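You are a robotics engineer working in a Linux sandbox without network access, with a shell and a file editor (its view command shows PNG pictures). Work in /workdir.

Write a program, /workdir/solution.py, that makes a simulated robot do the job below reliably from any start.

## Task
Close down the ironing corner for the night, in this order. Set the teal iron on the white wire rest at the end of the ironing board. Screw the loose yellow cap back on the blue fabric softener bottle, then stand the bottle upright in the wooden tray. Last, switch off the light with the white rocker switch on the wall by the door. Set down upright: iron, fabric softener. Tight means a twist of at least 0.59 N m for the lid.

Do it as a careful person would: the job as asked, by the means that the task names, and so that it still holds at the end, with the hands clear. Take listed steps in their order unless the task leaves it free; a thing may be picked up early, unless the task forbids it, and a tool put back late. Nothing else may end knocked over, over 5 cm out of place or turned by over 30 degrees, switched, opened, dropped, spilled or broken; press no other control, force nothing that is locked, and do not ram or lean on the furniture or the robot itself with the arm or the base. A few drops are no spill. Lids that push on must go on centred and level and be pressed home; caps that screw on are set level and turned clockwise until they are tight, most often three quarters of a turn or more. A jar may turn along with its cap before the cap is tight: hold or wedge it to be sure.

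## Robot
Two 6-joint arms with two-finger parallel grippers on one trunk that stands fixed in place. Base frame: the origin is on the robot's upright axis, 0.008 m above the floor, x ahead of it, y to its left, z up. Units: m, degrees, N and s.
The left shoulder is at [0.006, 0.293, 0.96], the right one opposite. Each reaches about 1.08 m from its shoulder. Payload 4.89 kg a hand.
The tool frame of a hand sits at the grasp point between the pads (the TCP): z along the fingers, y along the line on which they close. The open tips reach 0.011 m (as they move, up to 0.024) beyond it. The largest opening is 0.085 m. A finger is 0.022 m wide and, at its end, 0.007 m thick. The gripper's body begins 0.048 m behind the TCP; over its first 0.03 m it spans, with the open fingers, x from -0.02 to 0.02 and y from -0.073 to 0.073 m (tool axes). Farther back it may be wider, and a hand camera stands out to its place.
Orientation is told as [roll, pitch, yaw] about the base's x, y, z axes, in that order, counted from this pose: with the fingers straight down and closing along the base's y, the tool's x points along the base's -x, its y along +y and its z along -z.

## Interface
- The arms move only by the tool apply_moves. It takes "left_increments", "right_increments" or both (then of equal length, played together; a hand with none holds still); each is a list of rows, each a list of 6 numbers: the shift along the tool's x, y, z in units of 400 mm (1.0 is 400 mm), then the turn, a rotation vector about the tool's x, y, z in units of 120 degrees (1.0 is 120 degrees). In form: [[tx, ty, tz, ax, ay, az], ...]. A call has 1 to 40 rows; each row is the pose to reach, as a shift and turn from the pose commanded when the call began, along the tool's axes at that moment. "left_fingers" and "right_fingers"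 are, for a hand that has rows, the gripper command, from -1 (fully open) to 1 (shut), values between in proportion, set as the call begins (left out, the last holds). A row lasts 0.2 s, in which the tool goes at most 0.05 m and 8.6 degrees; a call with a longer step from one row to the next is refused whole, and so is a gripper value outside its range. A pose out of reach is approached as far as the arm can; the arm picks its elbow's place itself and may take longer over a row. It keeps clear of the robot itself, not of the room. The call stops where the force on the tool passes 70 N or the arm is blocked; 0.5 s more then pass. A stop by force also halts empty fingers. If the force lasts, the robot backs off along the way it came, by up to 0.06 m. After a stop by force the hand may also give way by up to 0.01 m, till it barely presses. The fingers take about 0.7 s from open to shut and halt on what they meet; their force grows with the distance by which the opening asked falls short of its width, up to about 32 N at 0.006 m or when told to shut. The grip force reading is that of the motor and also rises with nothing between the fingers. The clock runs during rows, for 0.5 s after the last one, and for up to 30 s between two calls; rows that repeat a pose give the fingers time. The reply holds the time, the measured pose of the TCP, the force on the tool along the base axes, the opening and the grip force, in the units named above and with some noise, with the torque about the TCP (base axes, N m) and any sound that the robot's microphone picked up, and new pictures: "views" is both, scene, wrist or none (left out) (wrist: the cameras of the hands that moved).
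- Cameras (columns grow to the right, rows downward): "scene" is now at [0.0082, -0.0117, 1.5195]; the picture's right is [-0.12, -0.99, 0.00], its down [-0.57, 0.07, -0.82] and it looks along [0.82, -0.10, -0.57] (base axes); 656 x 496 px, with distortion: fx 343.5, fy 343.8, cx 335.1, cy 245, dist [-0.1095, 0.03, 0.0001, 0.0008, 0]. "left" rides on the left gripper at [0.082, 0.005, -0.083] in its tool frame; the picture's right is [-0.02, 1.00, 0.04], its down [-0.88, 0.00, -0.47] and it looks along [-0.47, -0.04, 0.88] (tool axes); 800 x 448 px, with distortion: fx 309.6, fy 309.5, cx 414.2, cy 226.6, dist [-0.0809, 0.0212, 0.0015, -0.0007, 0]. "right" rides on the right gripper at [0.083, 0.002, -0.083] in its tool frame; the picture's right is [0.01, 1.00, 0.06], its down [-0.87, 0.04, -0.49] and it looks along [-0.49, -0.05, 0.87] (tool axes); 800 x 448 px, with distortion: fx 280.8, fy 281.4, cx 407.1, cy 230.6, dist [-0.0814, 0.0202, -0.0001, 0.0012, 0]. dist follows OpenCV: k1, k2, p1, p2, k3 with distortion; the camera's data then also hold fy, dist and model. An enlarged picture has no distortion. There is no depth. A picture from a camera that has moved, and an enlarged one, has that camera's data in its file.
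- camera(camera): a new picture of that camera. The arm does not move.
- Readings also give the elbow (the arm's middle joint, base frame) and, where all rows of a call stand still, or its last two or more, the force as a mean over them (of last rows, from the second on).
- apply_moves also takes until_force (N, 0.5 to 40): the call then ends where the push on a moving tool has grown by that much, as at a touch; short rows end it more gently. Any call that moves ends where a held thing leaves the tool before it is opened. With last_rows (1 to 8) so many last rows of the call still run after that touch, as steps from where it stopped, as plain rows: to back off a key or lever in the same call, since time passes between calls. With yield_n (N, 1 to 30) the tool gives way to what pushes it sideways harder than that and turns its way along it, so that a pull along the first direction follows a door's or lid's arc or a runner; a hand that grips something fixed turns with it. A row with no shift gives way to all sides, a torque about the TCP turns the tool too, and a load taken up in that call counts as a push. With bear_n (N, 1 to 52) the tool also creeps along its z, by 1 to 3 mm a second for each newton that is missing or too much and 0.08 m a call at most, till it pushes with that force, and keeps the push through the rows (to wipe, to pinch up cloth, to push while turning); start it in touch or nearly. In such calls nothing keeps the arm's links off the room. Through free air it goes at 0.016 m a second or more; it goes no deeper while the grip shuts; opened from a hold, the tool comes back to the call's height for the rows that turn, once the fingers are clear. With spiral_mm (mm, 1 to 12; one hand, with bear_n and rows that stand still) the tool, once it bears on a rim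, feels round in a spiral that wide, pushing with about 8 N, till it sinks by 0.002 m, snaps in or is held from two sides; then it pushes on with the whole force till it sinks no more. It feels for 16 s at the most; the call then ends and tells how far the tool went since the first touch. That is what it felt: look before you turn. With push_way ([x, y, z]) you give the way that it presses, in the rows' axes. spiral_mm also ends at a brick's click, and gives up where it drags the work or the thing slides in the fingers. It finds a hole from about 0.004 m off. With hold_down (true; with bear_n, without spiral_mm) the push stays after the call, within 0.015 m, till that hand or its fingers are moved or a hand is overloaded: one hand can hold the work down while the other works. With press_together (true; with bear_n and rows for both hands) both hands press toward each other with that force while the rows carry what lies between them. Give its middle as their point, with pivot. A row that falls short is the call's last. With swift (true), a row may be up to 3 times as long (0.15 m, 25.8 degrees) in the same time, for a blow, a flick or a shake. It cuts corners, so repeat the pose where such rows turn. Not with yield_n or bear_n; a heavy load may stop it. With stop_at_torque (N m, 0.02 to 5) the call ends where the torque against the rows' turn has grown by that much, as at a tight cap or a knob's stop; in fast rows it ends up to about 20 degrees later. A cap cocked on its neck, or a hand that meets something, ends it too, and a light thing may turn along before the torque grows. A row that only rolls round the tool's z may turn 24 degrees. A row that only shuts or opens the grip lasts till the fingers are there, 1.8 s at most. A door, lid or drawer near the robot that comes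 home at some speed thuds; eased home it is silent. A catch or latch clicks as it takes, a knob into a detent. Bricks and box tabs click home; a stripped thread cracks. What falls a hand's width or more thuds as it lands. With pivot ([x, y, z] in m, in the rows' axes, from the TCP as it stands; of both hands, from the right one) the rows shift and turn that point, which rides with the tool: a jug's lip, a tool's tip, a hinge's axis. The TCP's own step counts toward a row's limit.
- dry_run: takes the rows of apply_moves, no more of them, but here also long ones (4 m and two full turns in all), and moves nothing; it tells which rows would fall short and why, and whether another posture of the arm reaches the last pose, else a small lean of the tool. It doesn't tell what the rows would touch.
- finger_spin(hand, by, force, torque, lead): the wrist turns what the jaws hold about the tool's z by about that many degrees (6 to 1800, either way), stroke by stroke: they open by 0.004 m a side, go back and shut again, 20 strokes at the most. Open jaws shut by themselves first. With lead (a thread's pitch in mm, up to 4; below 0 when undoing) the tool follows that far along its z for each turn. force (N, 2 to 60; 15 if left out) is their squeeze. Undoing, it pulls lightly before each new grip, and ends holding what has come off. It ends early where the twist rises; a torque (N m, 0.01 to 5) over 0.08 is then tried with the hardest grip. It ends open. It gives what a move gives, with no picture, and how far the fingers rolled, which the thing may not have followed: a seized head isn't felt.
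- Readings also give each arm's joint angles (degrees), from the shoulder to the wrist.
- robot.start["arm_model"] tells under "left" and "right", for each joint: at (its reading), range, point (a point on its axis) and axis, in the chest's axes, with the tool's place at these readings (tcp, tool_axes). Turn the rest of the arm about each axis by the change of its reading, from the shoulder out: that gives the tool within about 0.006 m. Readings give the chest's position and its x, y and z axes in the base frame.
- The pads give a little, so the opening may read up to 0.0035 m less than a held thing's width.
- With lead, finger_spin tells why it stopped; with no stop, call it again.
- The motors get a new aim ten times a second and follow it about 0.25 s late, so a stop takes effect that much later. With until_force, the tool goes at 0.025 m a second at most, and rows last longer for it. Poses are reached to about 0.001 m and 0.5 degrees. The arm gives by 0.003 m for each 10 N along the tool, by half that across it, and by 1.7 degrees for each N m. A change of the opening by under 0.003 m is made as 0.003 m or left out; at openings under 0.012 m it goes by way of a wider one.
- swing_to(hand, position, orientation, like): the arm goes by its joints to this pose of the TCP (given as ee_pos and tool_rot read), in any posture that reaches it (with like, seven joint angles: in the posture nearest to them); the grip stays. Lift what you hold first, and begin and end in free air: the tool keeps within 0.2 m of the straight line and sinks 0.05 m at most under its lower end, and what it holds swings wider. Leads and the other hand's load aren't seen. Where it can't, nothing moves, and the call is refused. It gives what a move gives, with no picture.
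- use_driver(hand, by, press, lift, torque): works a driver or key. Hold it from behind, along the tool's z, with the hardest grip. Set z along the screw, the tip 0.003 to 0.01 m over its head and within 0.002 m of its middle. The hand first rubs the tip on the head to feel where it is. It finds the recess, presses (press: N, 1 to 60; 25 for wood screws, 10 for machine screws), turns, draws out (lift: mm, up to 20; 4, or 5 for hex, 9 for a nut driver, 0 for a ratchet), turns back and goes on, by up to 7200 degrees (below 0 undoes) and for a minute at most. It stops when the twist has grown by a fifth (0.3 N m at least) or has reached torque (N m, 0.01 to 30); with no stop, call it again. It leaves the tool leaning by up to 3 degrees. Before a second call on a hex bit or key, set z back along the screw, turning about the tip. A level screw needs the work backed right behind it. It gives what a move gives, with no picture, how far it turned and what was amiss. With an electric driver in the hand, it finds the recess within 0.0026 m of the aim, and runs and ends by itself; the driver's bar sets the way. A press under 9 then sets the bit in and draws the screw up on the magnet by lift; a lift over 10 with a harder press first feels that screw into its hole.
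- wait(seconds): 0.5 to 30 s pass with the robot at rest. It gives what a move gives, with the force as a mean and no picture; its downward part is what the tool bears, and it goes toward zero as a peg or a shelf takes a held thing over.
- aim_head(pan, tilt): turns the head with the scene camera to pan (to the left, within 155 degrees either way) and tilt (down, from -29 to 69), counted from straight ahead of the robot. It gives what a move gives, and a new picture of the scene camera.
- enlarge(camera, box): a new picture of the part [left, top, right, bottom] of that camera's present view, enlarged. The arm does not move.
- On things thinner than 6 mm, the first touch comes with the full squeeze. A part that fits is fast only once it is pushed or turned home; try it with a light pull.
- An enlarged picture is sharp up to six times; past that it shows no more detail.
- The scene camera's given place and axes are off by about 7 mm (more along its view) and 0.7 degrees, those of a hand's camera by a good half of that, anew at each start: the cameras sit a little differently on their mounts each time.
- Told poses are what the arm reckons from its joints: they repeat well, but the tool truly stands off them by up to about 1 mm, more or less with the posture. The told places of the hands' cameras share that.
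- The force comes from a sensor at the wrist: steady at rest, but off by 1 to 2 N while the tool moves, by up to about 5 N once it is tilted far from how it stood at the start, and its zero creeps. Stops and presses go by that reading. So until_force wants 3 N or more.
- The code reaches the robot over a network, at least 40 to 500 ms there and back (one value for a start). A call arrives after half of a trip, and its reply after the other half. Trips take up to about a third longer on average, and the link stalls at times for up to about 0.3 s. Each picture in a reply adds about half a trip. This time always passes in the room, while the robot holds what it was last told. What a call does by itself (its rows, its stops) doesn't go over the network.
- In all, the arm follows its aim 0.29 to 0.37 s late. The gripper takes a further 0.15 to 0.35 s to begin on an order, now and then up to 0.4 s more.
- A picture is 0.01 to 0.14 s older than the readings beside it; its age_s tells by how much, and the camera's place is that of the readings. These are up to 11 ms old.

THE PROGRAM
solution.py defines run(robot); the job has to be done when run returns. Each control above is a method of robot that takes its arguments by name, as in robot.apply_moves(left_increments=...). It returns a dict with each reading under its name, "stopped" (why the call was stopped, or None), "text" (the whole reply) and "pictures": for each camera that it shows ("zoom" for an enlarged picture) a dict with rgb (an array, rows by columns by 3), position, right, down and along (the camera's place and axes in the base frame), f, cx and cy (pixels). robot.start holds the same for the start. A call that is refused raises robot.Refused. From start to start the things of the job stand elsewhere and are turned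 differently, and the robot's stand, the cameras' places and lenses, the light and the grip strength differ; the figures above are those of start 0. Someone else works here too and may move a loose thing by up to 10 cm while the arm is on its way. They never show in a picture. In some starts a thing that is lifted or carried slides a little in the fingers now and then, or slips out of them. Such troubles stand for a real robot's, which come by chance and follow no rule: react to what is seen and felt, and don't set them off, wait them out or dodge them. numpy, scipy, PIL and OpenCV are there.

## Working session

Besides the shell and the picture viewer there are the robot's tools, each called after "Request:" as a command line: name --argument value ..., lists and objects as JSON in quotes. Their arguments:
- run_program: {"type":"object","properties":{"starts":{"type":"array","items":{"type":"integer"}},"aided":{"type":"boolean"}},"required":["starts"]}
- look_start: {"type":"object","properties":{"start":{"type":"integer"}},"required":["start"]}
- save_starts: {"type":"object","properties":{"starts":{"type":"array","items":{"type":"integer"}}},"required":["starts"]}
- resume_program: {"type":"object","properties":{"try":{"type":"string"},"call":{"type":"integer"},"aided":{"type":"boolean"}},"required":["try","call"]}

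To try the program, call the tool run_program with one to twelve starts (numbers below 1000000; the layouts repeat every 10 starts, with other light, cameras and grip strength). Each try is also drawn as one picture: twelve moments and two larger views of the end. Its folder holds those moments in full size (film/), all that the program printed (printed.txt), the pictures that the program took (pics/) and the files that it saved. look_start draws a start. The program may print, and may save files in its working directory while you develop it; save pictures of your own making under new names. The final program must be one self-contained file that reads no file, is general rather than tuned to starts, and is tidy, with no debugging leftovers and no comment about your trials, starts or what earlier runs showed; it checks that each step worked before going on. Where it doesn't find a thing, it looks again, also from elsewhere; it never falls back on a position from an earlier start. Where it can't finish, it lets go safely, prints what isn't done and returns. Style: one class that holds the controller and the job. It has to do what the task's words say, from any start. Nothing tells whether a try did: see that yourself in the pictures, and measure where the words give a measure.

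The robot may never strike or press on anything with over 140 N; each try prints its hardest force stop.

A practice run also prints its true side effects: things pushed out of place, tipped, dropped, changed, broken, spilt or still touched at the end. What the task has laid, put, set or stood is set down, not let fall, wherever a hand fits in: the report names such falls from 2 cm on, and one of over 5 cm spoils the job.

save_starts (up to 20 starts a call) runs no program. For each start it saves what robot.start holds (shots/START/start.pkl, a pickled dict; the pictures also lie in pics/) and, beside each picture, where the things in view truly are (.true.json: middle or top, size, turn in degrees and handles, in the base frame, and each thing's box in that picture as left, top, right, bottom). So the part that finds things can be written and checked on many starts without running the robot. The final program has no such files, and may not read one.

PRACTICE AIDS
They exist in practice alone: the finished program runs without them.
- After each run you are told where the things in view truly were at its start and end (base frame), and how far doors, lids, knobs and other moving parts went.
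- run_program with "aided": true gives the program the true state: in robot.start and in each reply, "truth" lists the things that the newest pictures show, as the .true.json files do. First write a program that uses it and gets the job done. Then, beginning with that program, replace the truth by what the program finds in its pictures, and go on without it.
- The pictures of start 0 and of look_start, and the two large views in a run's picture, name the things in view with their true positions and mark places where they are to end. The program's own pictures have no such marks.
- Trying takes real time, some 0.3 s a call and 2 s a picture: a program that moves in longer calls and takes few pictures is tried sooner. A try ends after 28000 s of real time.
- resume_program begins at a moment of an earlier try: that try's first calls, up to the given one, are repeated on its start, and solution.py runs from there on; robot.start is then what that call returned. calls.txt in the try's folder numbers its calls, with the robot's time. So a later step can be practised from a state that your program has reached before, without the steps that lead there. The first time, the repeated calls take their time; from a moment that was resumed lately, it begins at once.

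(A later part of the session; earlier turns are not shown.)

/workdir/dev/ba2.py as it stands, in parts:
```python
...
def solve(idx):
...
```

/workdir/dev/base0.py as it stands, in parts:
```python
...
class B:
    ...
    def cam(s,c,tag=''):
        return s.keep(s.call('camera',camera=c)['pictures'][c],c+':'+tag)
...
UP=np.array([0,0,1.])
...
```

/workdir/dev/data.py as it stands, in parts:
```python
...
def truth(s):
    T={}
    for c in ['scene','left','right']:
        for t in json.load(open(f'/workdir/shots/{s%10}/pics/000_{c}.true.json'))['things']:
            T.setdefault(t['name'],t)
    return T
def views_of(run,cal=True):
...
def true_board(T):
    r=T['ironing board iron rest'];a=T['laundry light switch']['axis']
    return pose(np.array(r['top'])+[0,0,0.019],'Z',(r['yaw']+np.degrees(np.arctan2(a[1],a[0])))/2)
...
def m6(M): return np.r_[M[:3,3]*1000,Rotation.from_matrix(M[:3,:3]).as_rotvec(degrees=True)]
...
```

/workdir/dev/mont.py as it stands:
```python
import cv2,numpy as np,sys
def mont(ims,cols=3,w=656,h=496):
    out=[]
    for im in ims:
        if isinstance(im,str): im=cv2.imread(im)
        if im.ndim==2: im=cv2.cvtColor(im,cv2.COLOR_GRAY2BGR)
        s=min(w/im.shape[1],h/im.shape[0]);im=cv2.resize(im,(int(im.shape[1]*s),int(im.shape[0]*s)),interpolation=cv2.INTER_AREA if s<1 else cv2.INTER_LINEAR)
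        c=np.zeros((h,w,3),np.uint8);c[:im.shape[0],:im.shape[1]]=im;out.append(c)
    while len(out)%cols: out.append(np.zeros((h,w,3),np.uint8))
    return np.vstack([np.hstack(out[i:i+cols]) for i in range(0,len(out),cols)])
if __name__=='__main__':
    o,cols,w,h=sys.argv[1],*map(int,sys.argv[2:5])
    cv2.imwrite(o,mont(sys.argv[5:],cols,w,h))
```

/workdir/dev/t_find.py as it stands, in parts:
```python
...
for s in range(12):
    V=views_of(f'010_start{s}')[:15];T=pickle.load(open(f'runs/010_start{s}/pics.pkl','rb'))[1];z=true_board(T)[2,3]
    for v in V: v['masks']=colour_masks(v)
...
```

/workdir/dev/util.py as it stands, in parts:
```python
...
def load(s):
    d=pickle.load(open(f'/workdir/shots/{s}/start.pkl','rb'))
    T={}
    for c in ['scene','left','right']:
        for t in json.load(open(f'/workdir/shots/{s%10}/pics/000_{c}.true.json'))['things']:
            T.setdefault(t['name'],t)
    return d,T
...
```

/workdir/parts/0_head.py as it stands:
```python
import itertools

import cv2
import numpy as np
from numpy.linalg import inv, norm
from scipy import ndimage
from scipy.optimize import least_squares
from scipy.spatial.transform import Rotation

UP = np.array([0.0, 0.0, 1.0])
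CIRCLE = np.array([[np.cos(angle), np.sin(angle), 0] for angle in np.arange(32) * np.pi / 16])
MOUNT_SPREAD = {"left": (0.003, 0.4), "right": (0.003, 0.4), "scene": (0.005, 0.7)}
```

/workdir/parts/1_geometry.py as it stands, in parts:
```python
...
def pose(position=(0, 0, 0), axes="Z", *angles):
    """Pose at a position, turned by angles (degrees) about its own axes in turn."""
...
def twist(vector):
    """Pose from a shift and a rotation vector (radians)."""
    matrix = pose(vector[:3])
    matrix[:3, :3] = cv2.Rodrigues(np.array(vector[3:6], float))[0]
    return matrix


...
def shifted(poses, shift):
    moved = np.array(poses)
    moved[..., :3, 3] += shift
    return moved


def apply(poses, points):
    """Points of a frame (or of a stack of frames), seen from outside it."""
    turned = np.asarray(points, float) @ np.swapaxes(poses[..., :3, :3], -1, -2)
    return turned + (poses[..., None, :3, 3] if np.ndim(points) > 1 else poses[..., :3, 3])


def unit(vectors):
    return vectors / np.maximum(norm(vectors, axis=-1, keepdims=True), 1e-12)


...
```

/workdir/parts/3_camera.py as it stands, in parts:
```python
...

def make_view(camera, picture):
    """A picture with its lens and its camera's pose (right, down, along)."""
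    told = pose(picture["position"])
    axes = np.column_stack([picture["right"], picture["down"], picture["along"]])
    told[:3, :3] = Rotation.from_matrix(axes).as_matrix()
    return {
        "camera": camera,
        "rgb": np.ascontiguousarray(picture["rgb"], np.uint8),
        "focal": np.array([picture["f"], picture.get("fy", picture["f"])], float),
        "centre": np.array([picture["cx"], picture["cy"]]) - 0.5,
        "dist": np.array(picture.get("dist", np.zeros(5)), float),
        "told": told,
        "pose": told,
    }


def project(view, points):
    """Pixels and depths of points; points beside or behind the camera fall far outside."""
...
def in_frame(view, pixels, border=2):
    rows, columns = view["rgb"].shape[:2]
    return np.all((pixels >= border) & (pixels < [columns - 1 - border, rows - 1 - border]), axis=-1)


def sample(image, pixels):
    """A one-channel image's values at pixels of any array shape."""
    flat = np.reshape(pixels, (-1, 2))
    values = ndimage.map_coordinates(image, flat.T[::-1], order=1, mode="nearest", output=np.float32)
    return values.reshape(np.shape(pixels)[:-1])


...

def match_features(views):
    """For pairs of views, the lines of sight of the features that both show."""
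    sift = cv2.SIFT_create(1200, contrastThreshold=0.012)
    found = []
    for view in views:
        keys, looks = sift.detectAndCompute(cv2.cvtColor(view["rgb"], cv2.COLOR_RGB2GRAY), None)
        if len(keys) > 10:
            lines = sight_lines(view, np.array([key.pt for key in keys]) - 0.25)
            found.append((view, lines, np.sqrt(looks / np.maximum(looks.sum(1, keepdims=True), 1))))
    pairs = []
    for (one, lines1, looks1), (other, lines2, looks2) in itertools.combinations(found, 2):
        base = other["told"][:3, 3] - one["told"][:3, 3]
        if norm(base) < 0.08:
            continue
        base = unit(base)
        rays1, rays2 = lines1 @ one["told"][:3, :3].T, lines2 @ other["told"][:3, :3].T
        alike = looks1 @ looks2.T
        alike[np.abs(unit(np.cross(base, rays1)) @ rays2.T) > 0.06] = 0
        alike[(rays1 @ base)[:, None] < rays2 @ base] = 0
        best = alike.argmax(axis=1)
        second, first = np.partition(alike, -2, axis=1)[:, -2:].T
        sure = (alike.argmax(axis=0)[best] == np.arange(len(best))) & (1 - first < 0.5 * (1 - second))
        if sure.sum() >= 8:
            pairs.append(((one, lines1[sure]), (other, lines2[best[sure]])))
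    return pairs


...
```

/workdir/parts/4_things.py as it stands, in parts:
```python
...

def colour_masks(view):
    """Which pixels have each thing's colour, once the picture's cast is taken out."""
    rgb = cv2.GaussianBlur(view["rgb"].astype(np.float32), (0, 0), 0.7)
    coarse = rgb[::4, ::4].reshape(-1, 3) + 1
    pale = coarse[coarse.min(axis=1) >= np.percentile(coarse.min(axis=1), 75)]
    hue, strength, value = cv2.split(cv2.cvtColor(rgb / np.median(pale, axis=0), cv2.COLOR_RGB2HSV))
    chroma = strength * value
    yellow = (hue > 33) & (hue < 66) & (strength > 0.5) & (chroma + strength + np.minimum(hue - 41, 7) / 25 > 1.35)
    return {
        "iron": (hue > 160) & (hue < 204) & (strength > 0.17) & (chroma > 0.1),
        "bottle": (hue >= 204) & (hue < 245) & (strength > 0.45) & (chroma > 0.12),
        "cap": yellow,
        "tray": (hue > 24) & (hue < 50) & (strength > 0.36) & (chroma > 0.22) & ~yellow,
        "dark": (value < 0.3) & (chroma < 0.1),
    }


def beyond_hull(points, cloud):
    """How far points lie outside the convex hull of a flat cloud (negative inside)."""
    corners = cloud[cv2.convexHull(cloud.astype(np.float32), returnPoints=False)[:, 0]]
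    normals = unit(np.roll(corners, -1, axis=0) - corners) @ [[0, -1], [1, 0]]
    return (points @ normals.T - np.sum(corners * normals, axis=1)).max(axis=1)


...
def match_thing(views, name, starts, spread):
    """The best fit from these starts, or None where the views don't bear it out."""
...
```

View /workdir/v/a.png

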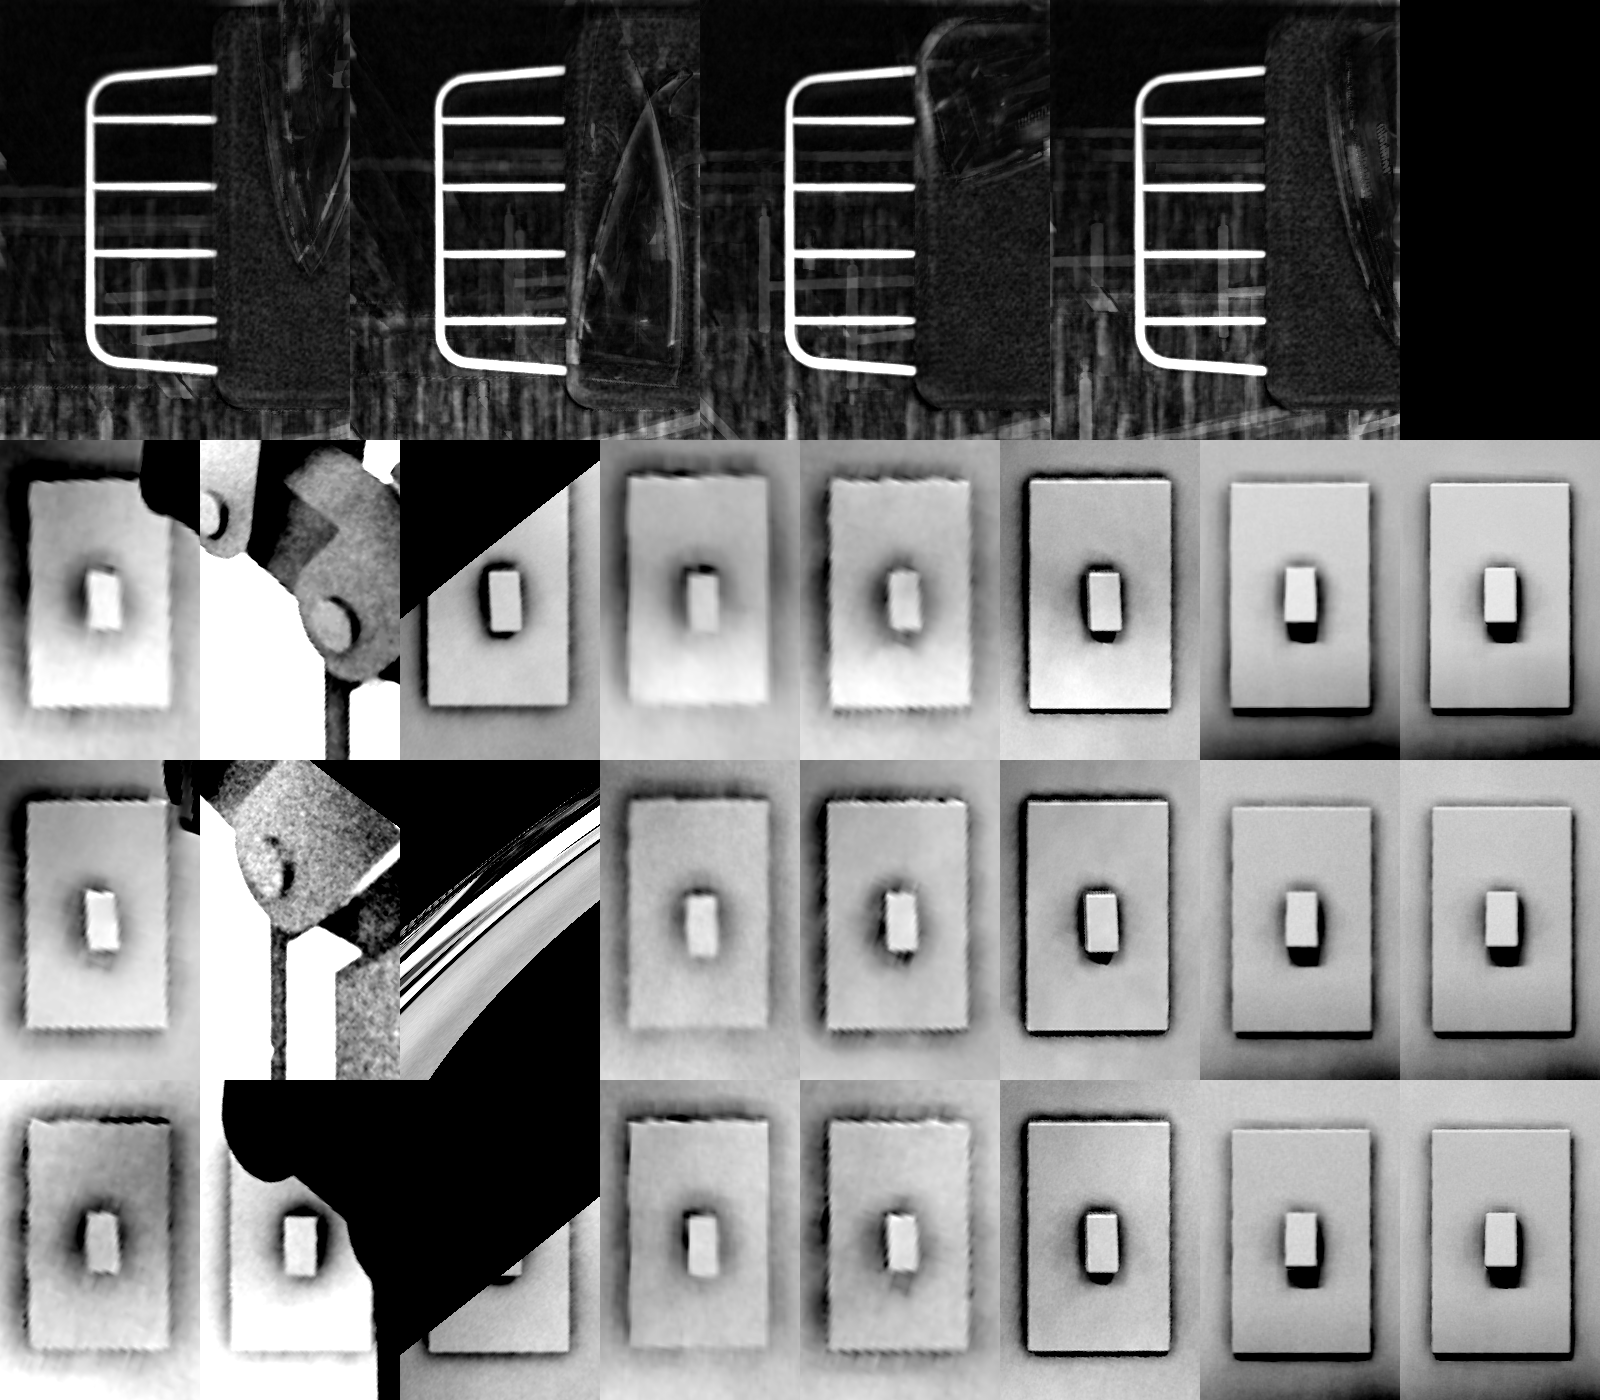

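```bash
cd /workdir && python3 - <<'E'
s=open('parts/3_camera.py').read()
i=s.index('def sample(');j=s.index('def match_features')
s=s[:i]+'''def brightness(view, points):
    """Log brightness at points of any array shape, and which of them the view covers."""
    pixels = project(view, points)[0]
    return ndimage.map_coordinates(view["grey"], pixels.T[::-1], order=1, mode="nearest").T, in_frame(view, pixels)


'''+s[j:]
s=s.replace('''    return {
        "camera": camera,
        "rgb": np.ascontiguousarray(picture["rgb"], np.uint8),
''','''    rgb = np.ascontiguousarray(picture["rgb"], np.uint8)
    return {
        "camera": camera,
        "rgb": rgb,
        "grey": np.log(cv2.cvtColor(rgb, cv2.COLOR_RGB2GRAY).astype(np.float32) + 10),
        "masks": colour_masks(rgb),
''')
t=open('parts/4_things.py').read()
i=t.index('def colour_masks');j=t.index('def beyond_hull')
cm=t[i:j].replace('colour_masks(view)','colour_masks(rgb)').replace('view["rgb"]','rgb')
t=t[:i]+t[j:]
s=s.replace('def make_view',cm+'def make_view')
open('parts/3_camera.py','w').write(s);open('parts/4_things.py','w').write(t)
s=open('parts/0_head.py').read().replace('import least_squares','import least_squares, minimize');open('parts/0_head.py','w').write(s)
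E
cat > parts/5_fixtures.py <<'E'


# ---------------------------------------------------------------- the wire rest and the switch

def stroke(start, end, light, dark):
    """Pairs of a light and a dark point along a line, each so far to its left (all in mm)."""
    way = np.subtract(end, start)
    line, left = np.linspace(start, end, int(norm(way) / 4) + 1), unit(np.array([-way[1], way[0]]))
    return np.stack([line + light * left, line + dark * left], axis=1) @ np.eye(2, 3) / 1000


def panel(half_width, half_height):
    corners = np.multiply([(1, 1), (-1, 1), (-1, -1), (1, -1), (1, 1)], (half_width, half_height))
    return [stroke(start, end, step, -step) for start, end in zip(corners, corners[1:]) for step in (1, 2.5)]


WIRES = ([((-61, -120), (-61, 120))] + [((-55, y), (55, y)) for y in (-100, -33, 33, 100)]
         + [((-35, 143 * side), (55, 150 * side)) for side in (-1, 1)])
REST_PATTERN = np.concatenate([stroke(start, end, 0, side) for start, end in WIRES for side in (-8, -4, 4, 8)])
SWITCH_PATTERN = np.concatenate(panel(35, 57) + 2 * panel(8, 14))


def search_pattern(views, pattern, planes, half_size, turns):
    """The pose, in one of the planes and at one of the turns, at which the views show the pattern best."""
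    step, best = 0.003, (-np.inf, None)
    grid = np.mgrid[-half_size[0]:half_size[0]:step, -half_size[1]:half_size[1]:step, 0:1].T[0].astype(np.float32)
    middle = int(norm(pattern, axis=-1).max() / step) + 2
    for plane in planes:
        relief = np.zeros(grid.shape[:2], np.float32)
        for view in views:
            grey, shown = brightness(view, apply(plane, grid))
            relief += np.tanh((grey - cv2.GaussianBlur(grey, (0, 0), 2)) / 0.03) * shown
        for turn in turns:
            kernel = np.zeros((2 * middle + 1,) * 2, np.float32)
            cells = np.round(apply(pose((0, 0, 0), "Z", turn), pattern) / step).astype(int) + middle
            np.add.at(kernel, (cells[..., 1], cells[..., 0]), [1, -1])
            _, score, _, (column, row) = cv2.minMaxLoc(cv2.filter2D(relief, -1, kernel))
            if score > best[0]:
                best = score, plane @ pose(grid[row, column], "Z", turn)
    return best[1]


def fit_pattern(views, pattern, start, turn=0.0):
    """The pattern's exact pose near the start, or None unless it is clearly seen from two places."""
    def placed(values):
        return shifted(start @ pose((0, 0, 0), "Z", turn * values[3]), 0.004 * values[:3])

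    def contrast(view, values, soft):
        grey, shown = brightness(view, apply(placed(values), pattern))
        return np.mean(np.tanh((grey[:, 0] - grey[:, 1]) / soft) * shown[:, 0])

    values = minimize(lambda values: -sum(contrast(view, values, 0.2) for view in views), np.zeros(4),
                      method="Nelder-Mead", options={"initial_simplex": np.eye(5, 4), "xatol": 0.03, "maxfev": 200}).x
    eyes = [view["pose"][:3, 3] for view in views if contrast(view, values, 0.05) > 0.45]
    return placed(values) if eyes and norm(np.ptp(eyes, axis=0)) > 0.08 else None
E
cat > dev/t_rest.py <<'E'
exec(open('dev/data.py').read())
for s in range(12):
    V=views_of(f'010_start{s}');T=truth(s);Bd=true_board(T);pv=np.array(T['laundry light switch']['pivot'])
    t0=time.time()
    r=search_pattern(V[:13],REST_PATTERN,[pose([0.6,0,Bd[2,3]-.022+0.004*(-1)**s])],(0.5,0.6),range(0,360,3))
    t1=time.time();f=fit_pattern(V[:13],REST_PATTERN,r,1.5);t2=time.time()
    B=f@pose([0,0,.022])
    print(s,'rest',m6(inv(Bd)@B).round(1),round(t1-t0,1),round(t2-t1,1))
    W=[V[i] for i in (0,1,2,5,6,11,12)]
    r=search_pattern(W,SWITCH_PATTERN,[B@pose([-.1,-d,.33],'X',-90) for d in np.arange(.2,.55,.008)],(0.45,0.2),[0])
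    t3=time.time();f=fit_pattern(W,SWITCH_PATTERN,r)
    print('   sw',((r[:3,3]-pv)@Bd[:3,:3]*1000).round(1),None if f is None else ((f[:3,3]-pv)@Bd[:3,:3]*1000).round(1),round(t3-t2,1),end=' ')
    if f is not None:
        g=fit_pattern(V[15:],SWITCH_PATTERN,f);print(((g[:3,3]-pv)@Bd[:3,:3]*1000).round(1),end=' ')
        c=[]
        for v in W+V[15:]:
            grey, shown = brightness(v, apply(f, SWITCH_PATTERN));c.append(np.mean(np.tanh((grey[:, 0] - grey[:, 1]) / .05) * shown[:, 0]))
        print(np.array(c))
E
python3 dev/t_rest.py
```

```text
0 rest [ 0.6  0.7  2.1  0.   0.  -0.1] 0.8 0.4
   sw [ 0.4 -3.4  2.1] [ 0.5 -2.1  2.1] 1.5 [ 0.3 -2.1  1.9] [0.67 0.22 0.46 0.43 0.58 0.36 0.75 0.65 0.84 0.84]
1 rest [-1.8  0.5  2.8  0.   0.  -0.1] 0.8 0.4
   sw [-2.  -3.6  1.8] [-1.3 -3.5  1.9] 1.4 [-0.5 -4.7  0.8] [0.4  0.14 0.15 0.35 0.46 0.4  0.64 0.54 0.85 0.79]
2 rest [-1.   1.1  4.2  0.   0.   0.2] 0.8 0.3
   sw [ 1.5 -8.6  1.2] [ 0.6 -2.   3.8] 1.5 [ 1.2 -4.9  0.8] [ 0.66  0.1   0.18 -0.01  0.58  0.14  0.76  0.7   0.44  0.43]
3 rest [-0.1  0.7  0.9  0.   0.  -0.4] 0.8 0.4
   sw [-0.6 -3.   0.9] [ 0.1 -4.7  0.4] 1.6 [ 0.4 -5.5  0.1] [ 0.76  0.12  0.24 -0.02  0.65  0.25  0.76  0.7   0.9   0.87]
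4 rest [ 0.2 -0.2 -1.   0.   0.  -0. ] 0.8 0.4
   sw [-0.5 -3.7 -1. ] [ 0.5 -4.3 -0.4] 1.5 [ 0.3 -5.5 -0.5] [ 0.75  0.42 -0.02  0.25  0.55  0.    0.72  0.77  0.85  0.85]
5 rest [-2.2  0.8  1.5  0.   0.  -0.1] 0.8 0.4
   sw [-1.1 -3.8  1.5] [-2.  -2.2  2.6] 1.3 [-0.9 -4.8  1.8] [0.31 0.02 0.65 0.33 0.53 0.79 0.57 0.67 0.83 0.75]
6 rest [0.7 1.6 0.4 0.  0.  0.1] 0.8 0.4
   sw [ 0.9 -2.6 -0.6] [ 1.7 -3.4 -2. ] 1.4 Traceback (most recent call last):
  File "/workdir/dev/t_rest.py", line 14, in <module>
    g=fit_pattern(V[15:],SWITCH_PATTERN,f);print(((g[:3,3]-pv)@Bd[:3,:3]*1000).round(1),end=' ')
                                                   ~^^^^^^
TypeError: 'NoneType' object is not subscriptable
```

```bash
cd /workdir && python3 - <<'E'
s=open('parts/5_fixtures.py').read()
s=s.replace('''    return [stroke(start, end, step, -step) for start, end in zip(corners, corners[1:]) for step in (1, 2.5)]''','''    return np.concatenate([stroke(start, end, step, -step)
                           for start, end in zip(corners, corners[1:]) for step in (1, 2.5, 5)])''')
s=s.replace("np.concatenate(panel(35, 57) + 2 * panel(8, 14))","np.concatenate([panel(35, 57)] + 2 * [panel(8, 14) + ROCKER_FACE * UP])")
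s=s.replace("SWITCH_PATTERN =","ROCKER_FACE = 0.008\nSWITCH_PATTERN =")
open('parts/5_fixtures.py','w').write(s)
E
python3 dev/t_rest.py
```

```text
0 rest [ 0.6  0.7  2.1  0.   0.  -0.1] 0.9 0.4
   sw [ 0.4 -3.4  2.1] [ 0.4 -4.2  1.9] 1.5 [ 0.2 -3.3  1.8] [0.86 0.24 0.54 0.7  0.82 0.65 0.88 0.89 0.82 0.83]
1 rest [-1.8  0.5  2.8  0.   0.  -0.1] 0.8 0.5
   sw [-2.  -3.6  1.8] [-1.2 -3.5  2. ] 1.4 [-0.7 -6.   0.6] [0.64 0.2  0.13 0.82 0.88 0.43 0.89 0.95 0.84 0.81]
2 rest [-1.   1.1  4.2  0.   0.   0.2] 0.8 0.3
   sw [ 1.5 -8.6  1.2] [ 0.2 -2.3  3.5] 1.5 [ 1.1 -6.9  1.7] [ 0.83  0.09  0.18 -0.01  0.86  0.13  0.87  0.92  0.58  0.54]
3 rest [-0.1  0.7  0.9  0.   0.  -0.4] 0.8 0.4
   sw [-0.6 -3.   0.9] [-0.7 -3.6  1.3] 1.5 [ 0.3 -6.1 -0.1] [0.9  0.16 0.23 0.03 0.86 0.29 0.89 0.89 0.72 0.66]
4 rest [ 0.2 -0.2 -1.   0.   0.  -0. ] 0.8 0.3
   sw [-0.5 -3.7 -1. ] [ 0.4 -4.7 -0.6] 1.7 [ 0.2 -6.6 -0.6] [ 0.83  0.59 -0.03  0.29  0.85  0.    0.83  0.85  0.8   0.78]
5 rest [-2.2  0.8  1.5  0.   0.  -0.1] 0.8 0.4
   sw [-1.1 -3.8  1.5] [-1.8 -3.   2.9] 1.2 [-1.2 -6.   1.6] [ 0.26 -0.03  0.76  0.78  0.82  0.91  0.82  0.89  0.81  0.78]
6 rest [0.7 1.6 0.4 0.  0.  0.1] 0.7 0.4
   sw [ 0.9 -2.6 -0.6] [ 1.7 -6.  -2.2] 1.5 [-0.5 -0.7  0.4] [ 0.79 -0.08  0.65  0.    0.89  0.39  0.87  0.92  0.23  0.15]
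7 rest [-0.1  0.9  0.7  0.   0.  -0.2] 0.9 0.4
   sw [ 0.4 -2.9  0.7] [-0.5 -3.9  0.9] 1.5 [-0.6 -4.9  0.4] [ 0.86 -0.08  0.44  0.74  0.82  0.91  0.88  0.91  0.8   0.77]
8 rest [ 1.4  0.8  1.4  0.   0.  -0.1] 0.8 0.4
   sw [ 1.4 -1.4  0.4] [ 1.5 -3.9 -0.3] 1.6 [ 0.9 -4.3 -0.5] [0.85 0.65 0.18 0.39 0.7  0.31 0.85 0.86 0.76 0.68]
9 rest [-0.   2.4  1.5  0.   0.  -0.1] 0.8 0.3
   sw [-0.7 -2.4  0.5] [-0.9 -1.8  0.9] 1.3 [ 0.5 -7.7 -2. ] [0.78 0.38 0.74 0.18 0.84 0.59 0.88 0.94 0.71 0.62]
10 rest [ 0.   1.1  2.   0.   0.  -0.1] 0.8 0.3
   sw [  2.7 -11.   -4. ] [ 0.8 -5.9  1.1] 1.5 [ 0.1 -3.8  1.7] [0.85 0.24 0.1  0.11 0.86 0.09 0.91 0.94 0.81 0.77]
11 rest [-0.   0.8  1.4  0.   0.   0. ] 0.8 0.3
   sw [ 0.3 -3.4  0.4] [ 1.  -5.4  0.7] 1.6 [ 0.1 -4.4  1.2] [0.71 0.19 0.78 0.78 0.85 0.89 0.88 0.95 0.85 0.84]
```

```bash
cd /workdir && cat > dev/t_cal2.py <<'E'
exec(open('dev/data.py').read())
import os
def calibrate2(views,pairs,wob):
    stations={}
    for v in views: v['st']=stations.setdefault(tuple(v['told'][:3,3].round(3)),len(stations))
    n=len(stations);told=np.zeros((n,4,4));cam=np.zeros(n,int)
    for v in views: told[v['st']]=v['told'];cam[v['st']]=list(MOUNT_SPREAD).index(v['camera'])
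    I=[np.concatenate([np.full(len(p[k][1]),p[k][0]['st']) for p in pairs]) for k in (0,1)]
    F=[np.concatenate([np.full(len(p[k][1]),min(600,p[k][0]['focal'][0])) for p in pairs]) for k in (0,1)]
    L=[np.concatenate([p[k][1] for p in pairs]) for k in (0,1)]
    spread=np.array([[s,s,2.5*s]+[np.radians(t)]*3 for s,t in MOUNT_SPREAD.values()]+[[wob[0]]*3+[np.radians(wob[1])]*3]*n)
    def misses(x):
        M=np.array([twist(r) for r in x.reshape(-1,6)*spread]);P=told@M[cam]@M[3:]
        base=P[I[1],:3,3]-P[I[0],:3,3]
        r=[np.einsum('nij,nj->ni',P[I[k],:3,:3],L[k]) for k in (0,1)]
        p1,p2=np.cross(base,r[0]),np.cross(base,r[1])
        return np.r_[x*.7,np.sum(p1*r[1],1)/(0.4*np.hypot(norm(p1,axis=1)/F[1],norm(p2,axis=1)/F[0]))]
    x=np.zeros(spread.size)
    for it,scales in enumerate([(30,20,10,6,4),(3,2,1.5,1,1,1,1,1)]):
        r0=misses(x);J=np.array([misses(x+1e-3*e)-r0 for e in np.eye(len(x))]).T/1e-3;d=0*x
        for sc in scales:
            w=1/(1+((r0+J@d)/sc)**2);w[:len(x)]=1
            d=-np.linalg.solve(J.T@(J*w[:,None]),J.T@(w*r0))
        x=x+d
    cov=inv(J.T@(J*w[:,None]))
    return dict(zip(MOUNT_SPREAD,map(twist,x.reshape(-1,6)*spread))),(x.reshape(-1,6)*spread)[3:],np.sqrt(np.diag(cov))[:18].reshape(3,6)*spread[:3]*.7,np.median(abs(r0+J@d)),len(r0)
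if __name__=='__main__':
  for wob in [(1e-6,1e-4),(0.0004,0.03),(0.0006,0.08)]:
    E=[]
    for s in range(12):
        V=views_of(f'010_start{s}',False)[:15]
        fn=f'dev/pairs{s}.pkl'
        if not os.path.exists(fn):
            for i,v in enumerate(V): v['i']=i
            pickle.dump([[(a['i'],b) for a,b in p] for p in match_features(V)],open(fn,'wb'))
        pairs=[[(V[i],b) for i,b in p] for p in pickle.load(open(fn,'rb'))]
        t0=time.time();M,W,sd,med,n=calibrate2(V,pairs,wob);t0=time.time()-t0
        T=pickle.load(open(f'runs/010_start{s}/pics.pkl','rb'))[1];c=np.array(T['lid']['centre']);c[2]=true_board(T)[2,3]
        for v in V: v['pose']=v['told']@M[v['camera']]
        f=match_thing([v for v in V if v['camera']=='left'],'cap',[{'pose':pose(c),'size':np.ones(3)}],[.03,.03,.03,0,0,0,.03,0,0])
        E.append((f['pose'][:3,3]-c)*1000)
        print(s,E[-1].round(1),(W[:,:3].std()*1000).round(2),np.degrees(W[:,3:].std()).round(3),(sd[:,:3]*1000).round(1).ravel(),round(med,2),n,round(t0,1))
    print(wob,np.mean(E,0),np.std(E,0))
E
python3 dev/t_cal2.py
```

```text
0 [0.4 0.4 1.8] 0.0 0.0 [0.1 0.2 0.1 0.1 0.2 0.2 0.2 0.3 0.2] 0.62 5798 0.2
1 [-0.2 -1.7  0.3] 0.0 0.0 [0.1 0.2 0.1 0.2 0.2 0.2 0.2 0.3 0.2] 0.65 4489 0.2
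2 [-1.5 -1.9  3.1] 0.0 0.0 [0.1 0.2 0.1 0.1 0.2 0.2 0.2 0.3 0.2] 0.88 4248 0.2
3 [ 0.8  0.  -0.9] 0.0 0.0 [0.1 0.2 0.1 0.2 0.3 0.2 0.2 0.3 0.2] 0.62 5941 0.2
4 [ 2.4  1.1 -1.4] 0.0 0.0 [0.1 0.2 0.1 0.2 0.3 0.2 0.2 0.4 0.2] 0.83 4356 0.2
5 [-0.5 -1.4 -0.9] 0.0 0.0 [0.1 0.2 0.1 0.1 0.2 0.2 0.2 0.3 0.2] 0.7 5221 0.2
6 [-1.   2.9  1.4] 0.0 0.0 [0.1 0.2 0.2 0.2 0.3 0.2 0.2 0.3 0.3] 0.75 5412 0.2
7 [-0.2  0.3  1.1] 0.0 0.0 [0.1 0.2 0.1 0.2 0.2 0.2 0.2 0.3 0.2] 0.81 4566 0.2
8 [0.1 1.9 1.8] 0.0 0.0 [0.1 0.2 0.1 0.2 0.2 0.2 0.2 0.3 0.2] 0.54 5312 0.2
9 [-0.1  0.7  0.3] 0.0 0.0 [0.1 0.2 0.1 0.2 0.3 0.2 0.2 0.4 0.2] 0.79 4133 0.2
10 [0.8 0.7 0.8] 0.0 0.0 [0.1 0.2 0.1 0.2 0.3 0.2 0.2 0.3 0.2] 0.71 5337 0.2
11 [-0.6  0.1  2.3] 0.0 0.0 [0.1 0.2 0.1 0.2 0.2 0.2 0.2 0.3 0.3] 0.86 3856 0.2
(1e-06, 0.0001) [0.04 0.25 0.8 ] [0.96 1.36 1.33]
0 [ 0.2 -0.2  3.8] 0.26 0.019 [0.3 0.6 0.7 0.5 0.7 0.8 0.6 0.9 0.7] 0.59 5798 0.2
1 [-0.2 -1.5 -0.1] 0.31 0.019 [0.3 0.7 0.7 0.5 0.7 0.8 0.6 0.9 0.8] 0.64 4489 0.2
2 [-1.2 -1.3  1.3] 0.2 0.021 [0.3 0.6 0.7 0.4 0.7 0.8 0.6 0.9 0.8] 0.8 4248 0.2
3 [ 0.8  0.1 -0.7] 0.24 0.017 [0.3 0.6 0.8 0.5 0.7 0.8 0.6 0.9 0.8] 0.62 5941 0.2
4 [2.  1.2 0.2] 0.21 0.022 [0.3 0.7 0.7 0.5 0.7 0.8 0.6 0.9 0.8] 0.77 4356 0.2
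5 [-0.7 -1.2  0.6] 0.23 0.02 [0.3 0.6 0.7 0.4 0.7 0.7 0.6 0.8 0.8] 0.64 5221 0.2
6 [-1.4  2.4  3.1] 0.24 0.026 [0.3 0.6 0.8 0.5 0.7 0.8 0.6 0.9 0.8] 0.67 5412 0.2
7 [-0.1  0.6  1.1] 0.24 0.014 [0.3 0.7 0.7 0.4 0.7 0.8 0.6 0.9 0.8] 0.76 4566 0.2
8 [0.3 1.8 0.5] 0.33 0.018 [0.3 0.6 0.7 0.5 0.7 0.8 0.6 0.9 0.8] 0.53 5312 0.2
9 [-0.   0.5  0.1] 0.24 0.015 [0.3 0.6 0.7 0.5 0.7 0.8 0.6 0.9 0.8] 0.78 4133 0.2
10 [0.8 0.8 1.3] 0.25 0.016 [0.3 0.6 0.8 0.5 0.7 0.7 0.6 0.9 0.8] 0.67 5337 0.2
11 [-0.7 -0.   3.2] 0.24 0.014 [0.3 0.6 0.8 0.5 0.7 0.8 0.6 0.9 0.8] 0.85 3856 0.2
(0.0004, 0.03) [-0.01  0.26  1.19] [0.91 1.17 1.39]
0 [-0.  -0.5  4.7] 0.35 0.031 [0.5 0.9 1.  0.6 1.  1.1 0.9 1.2 1. ] 0.59 5798 0.2
1 [-0.7 -1.7  3.3] 0.69 0.052 [0.4 0.9 1.  0.6 0.9 1.1 0.9 1.2 1.1] 0.66 4489 0.2
2 [-1.1 -1.1  0.2] 0.25 0.029 [0.5 0.8 1.  0.6 0.9 1.1 0.9 1.2 1.1] 0.8 4248 0.2
3 [ 1.5 -0.5 -2.3] 0.47 0.069 [0.5 0.8 1.  0.6 1.  1.1 0.8 1.2 1.1] 0.62 5941 0.2
4 [ 2.   1.4 -0.1] 0.35 0.036 [0.5 0.9 1.  0.7 1.  1.1 0.9 1.2 1.1] 0.76 4356 0.2
5 [-0.6 -1.2  0.1] 0.3 0.03 [0.4 0.8 1.  0.6 0.9 1.  0.9 1.2 1.1] 0.64 5221 0.2
6 [-1.5  2.3  3.1] 0.37 0.038 [0.4 0.8 1.1 0.7 1.  1.1 0.8 1.2 1.1] 0.67 5412 0.2
7 [-0.1  0.6  0.9] 0.35 0.023 [0.5 0.9 1.  0.6 0.9 1.1 0.9 1.2 1.1] 0.75 4566 0.2
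8 [0.3 2.  0.5] 0.53 0.032 [0.4 0.8 1.  0.6 0.9 1.1 0.8 1.2 1.1] 0.53 5312 0.2
9 [ 0.1  0.5 -1.5] 0.54 0.037 [0.5 0.9 1.  0.7 1.  1.1 0.9 1.2 1.1] 0.79 4133 0.2
10 [0.8 0.6 1.4] 0.34 0.023 [0.5 0.8 1.1 0.7 1.  1.  0.9 1.2 1.1] 0.67 5337 0.2
11 [-0.8  0.1  3.5] 0.41 0.035 [0.5 0.9 1.1 0.6 1.  1.1 0.9 1.2 1.1] 0.84 3856 0.2
(0.0006, 0.08) [-0.01  0.2   1.17] [0.99 1.22 2.03]
```

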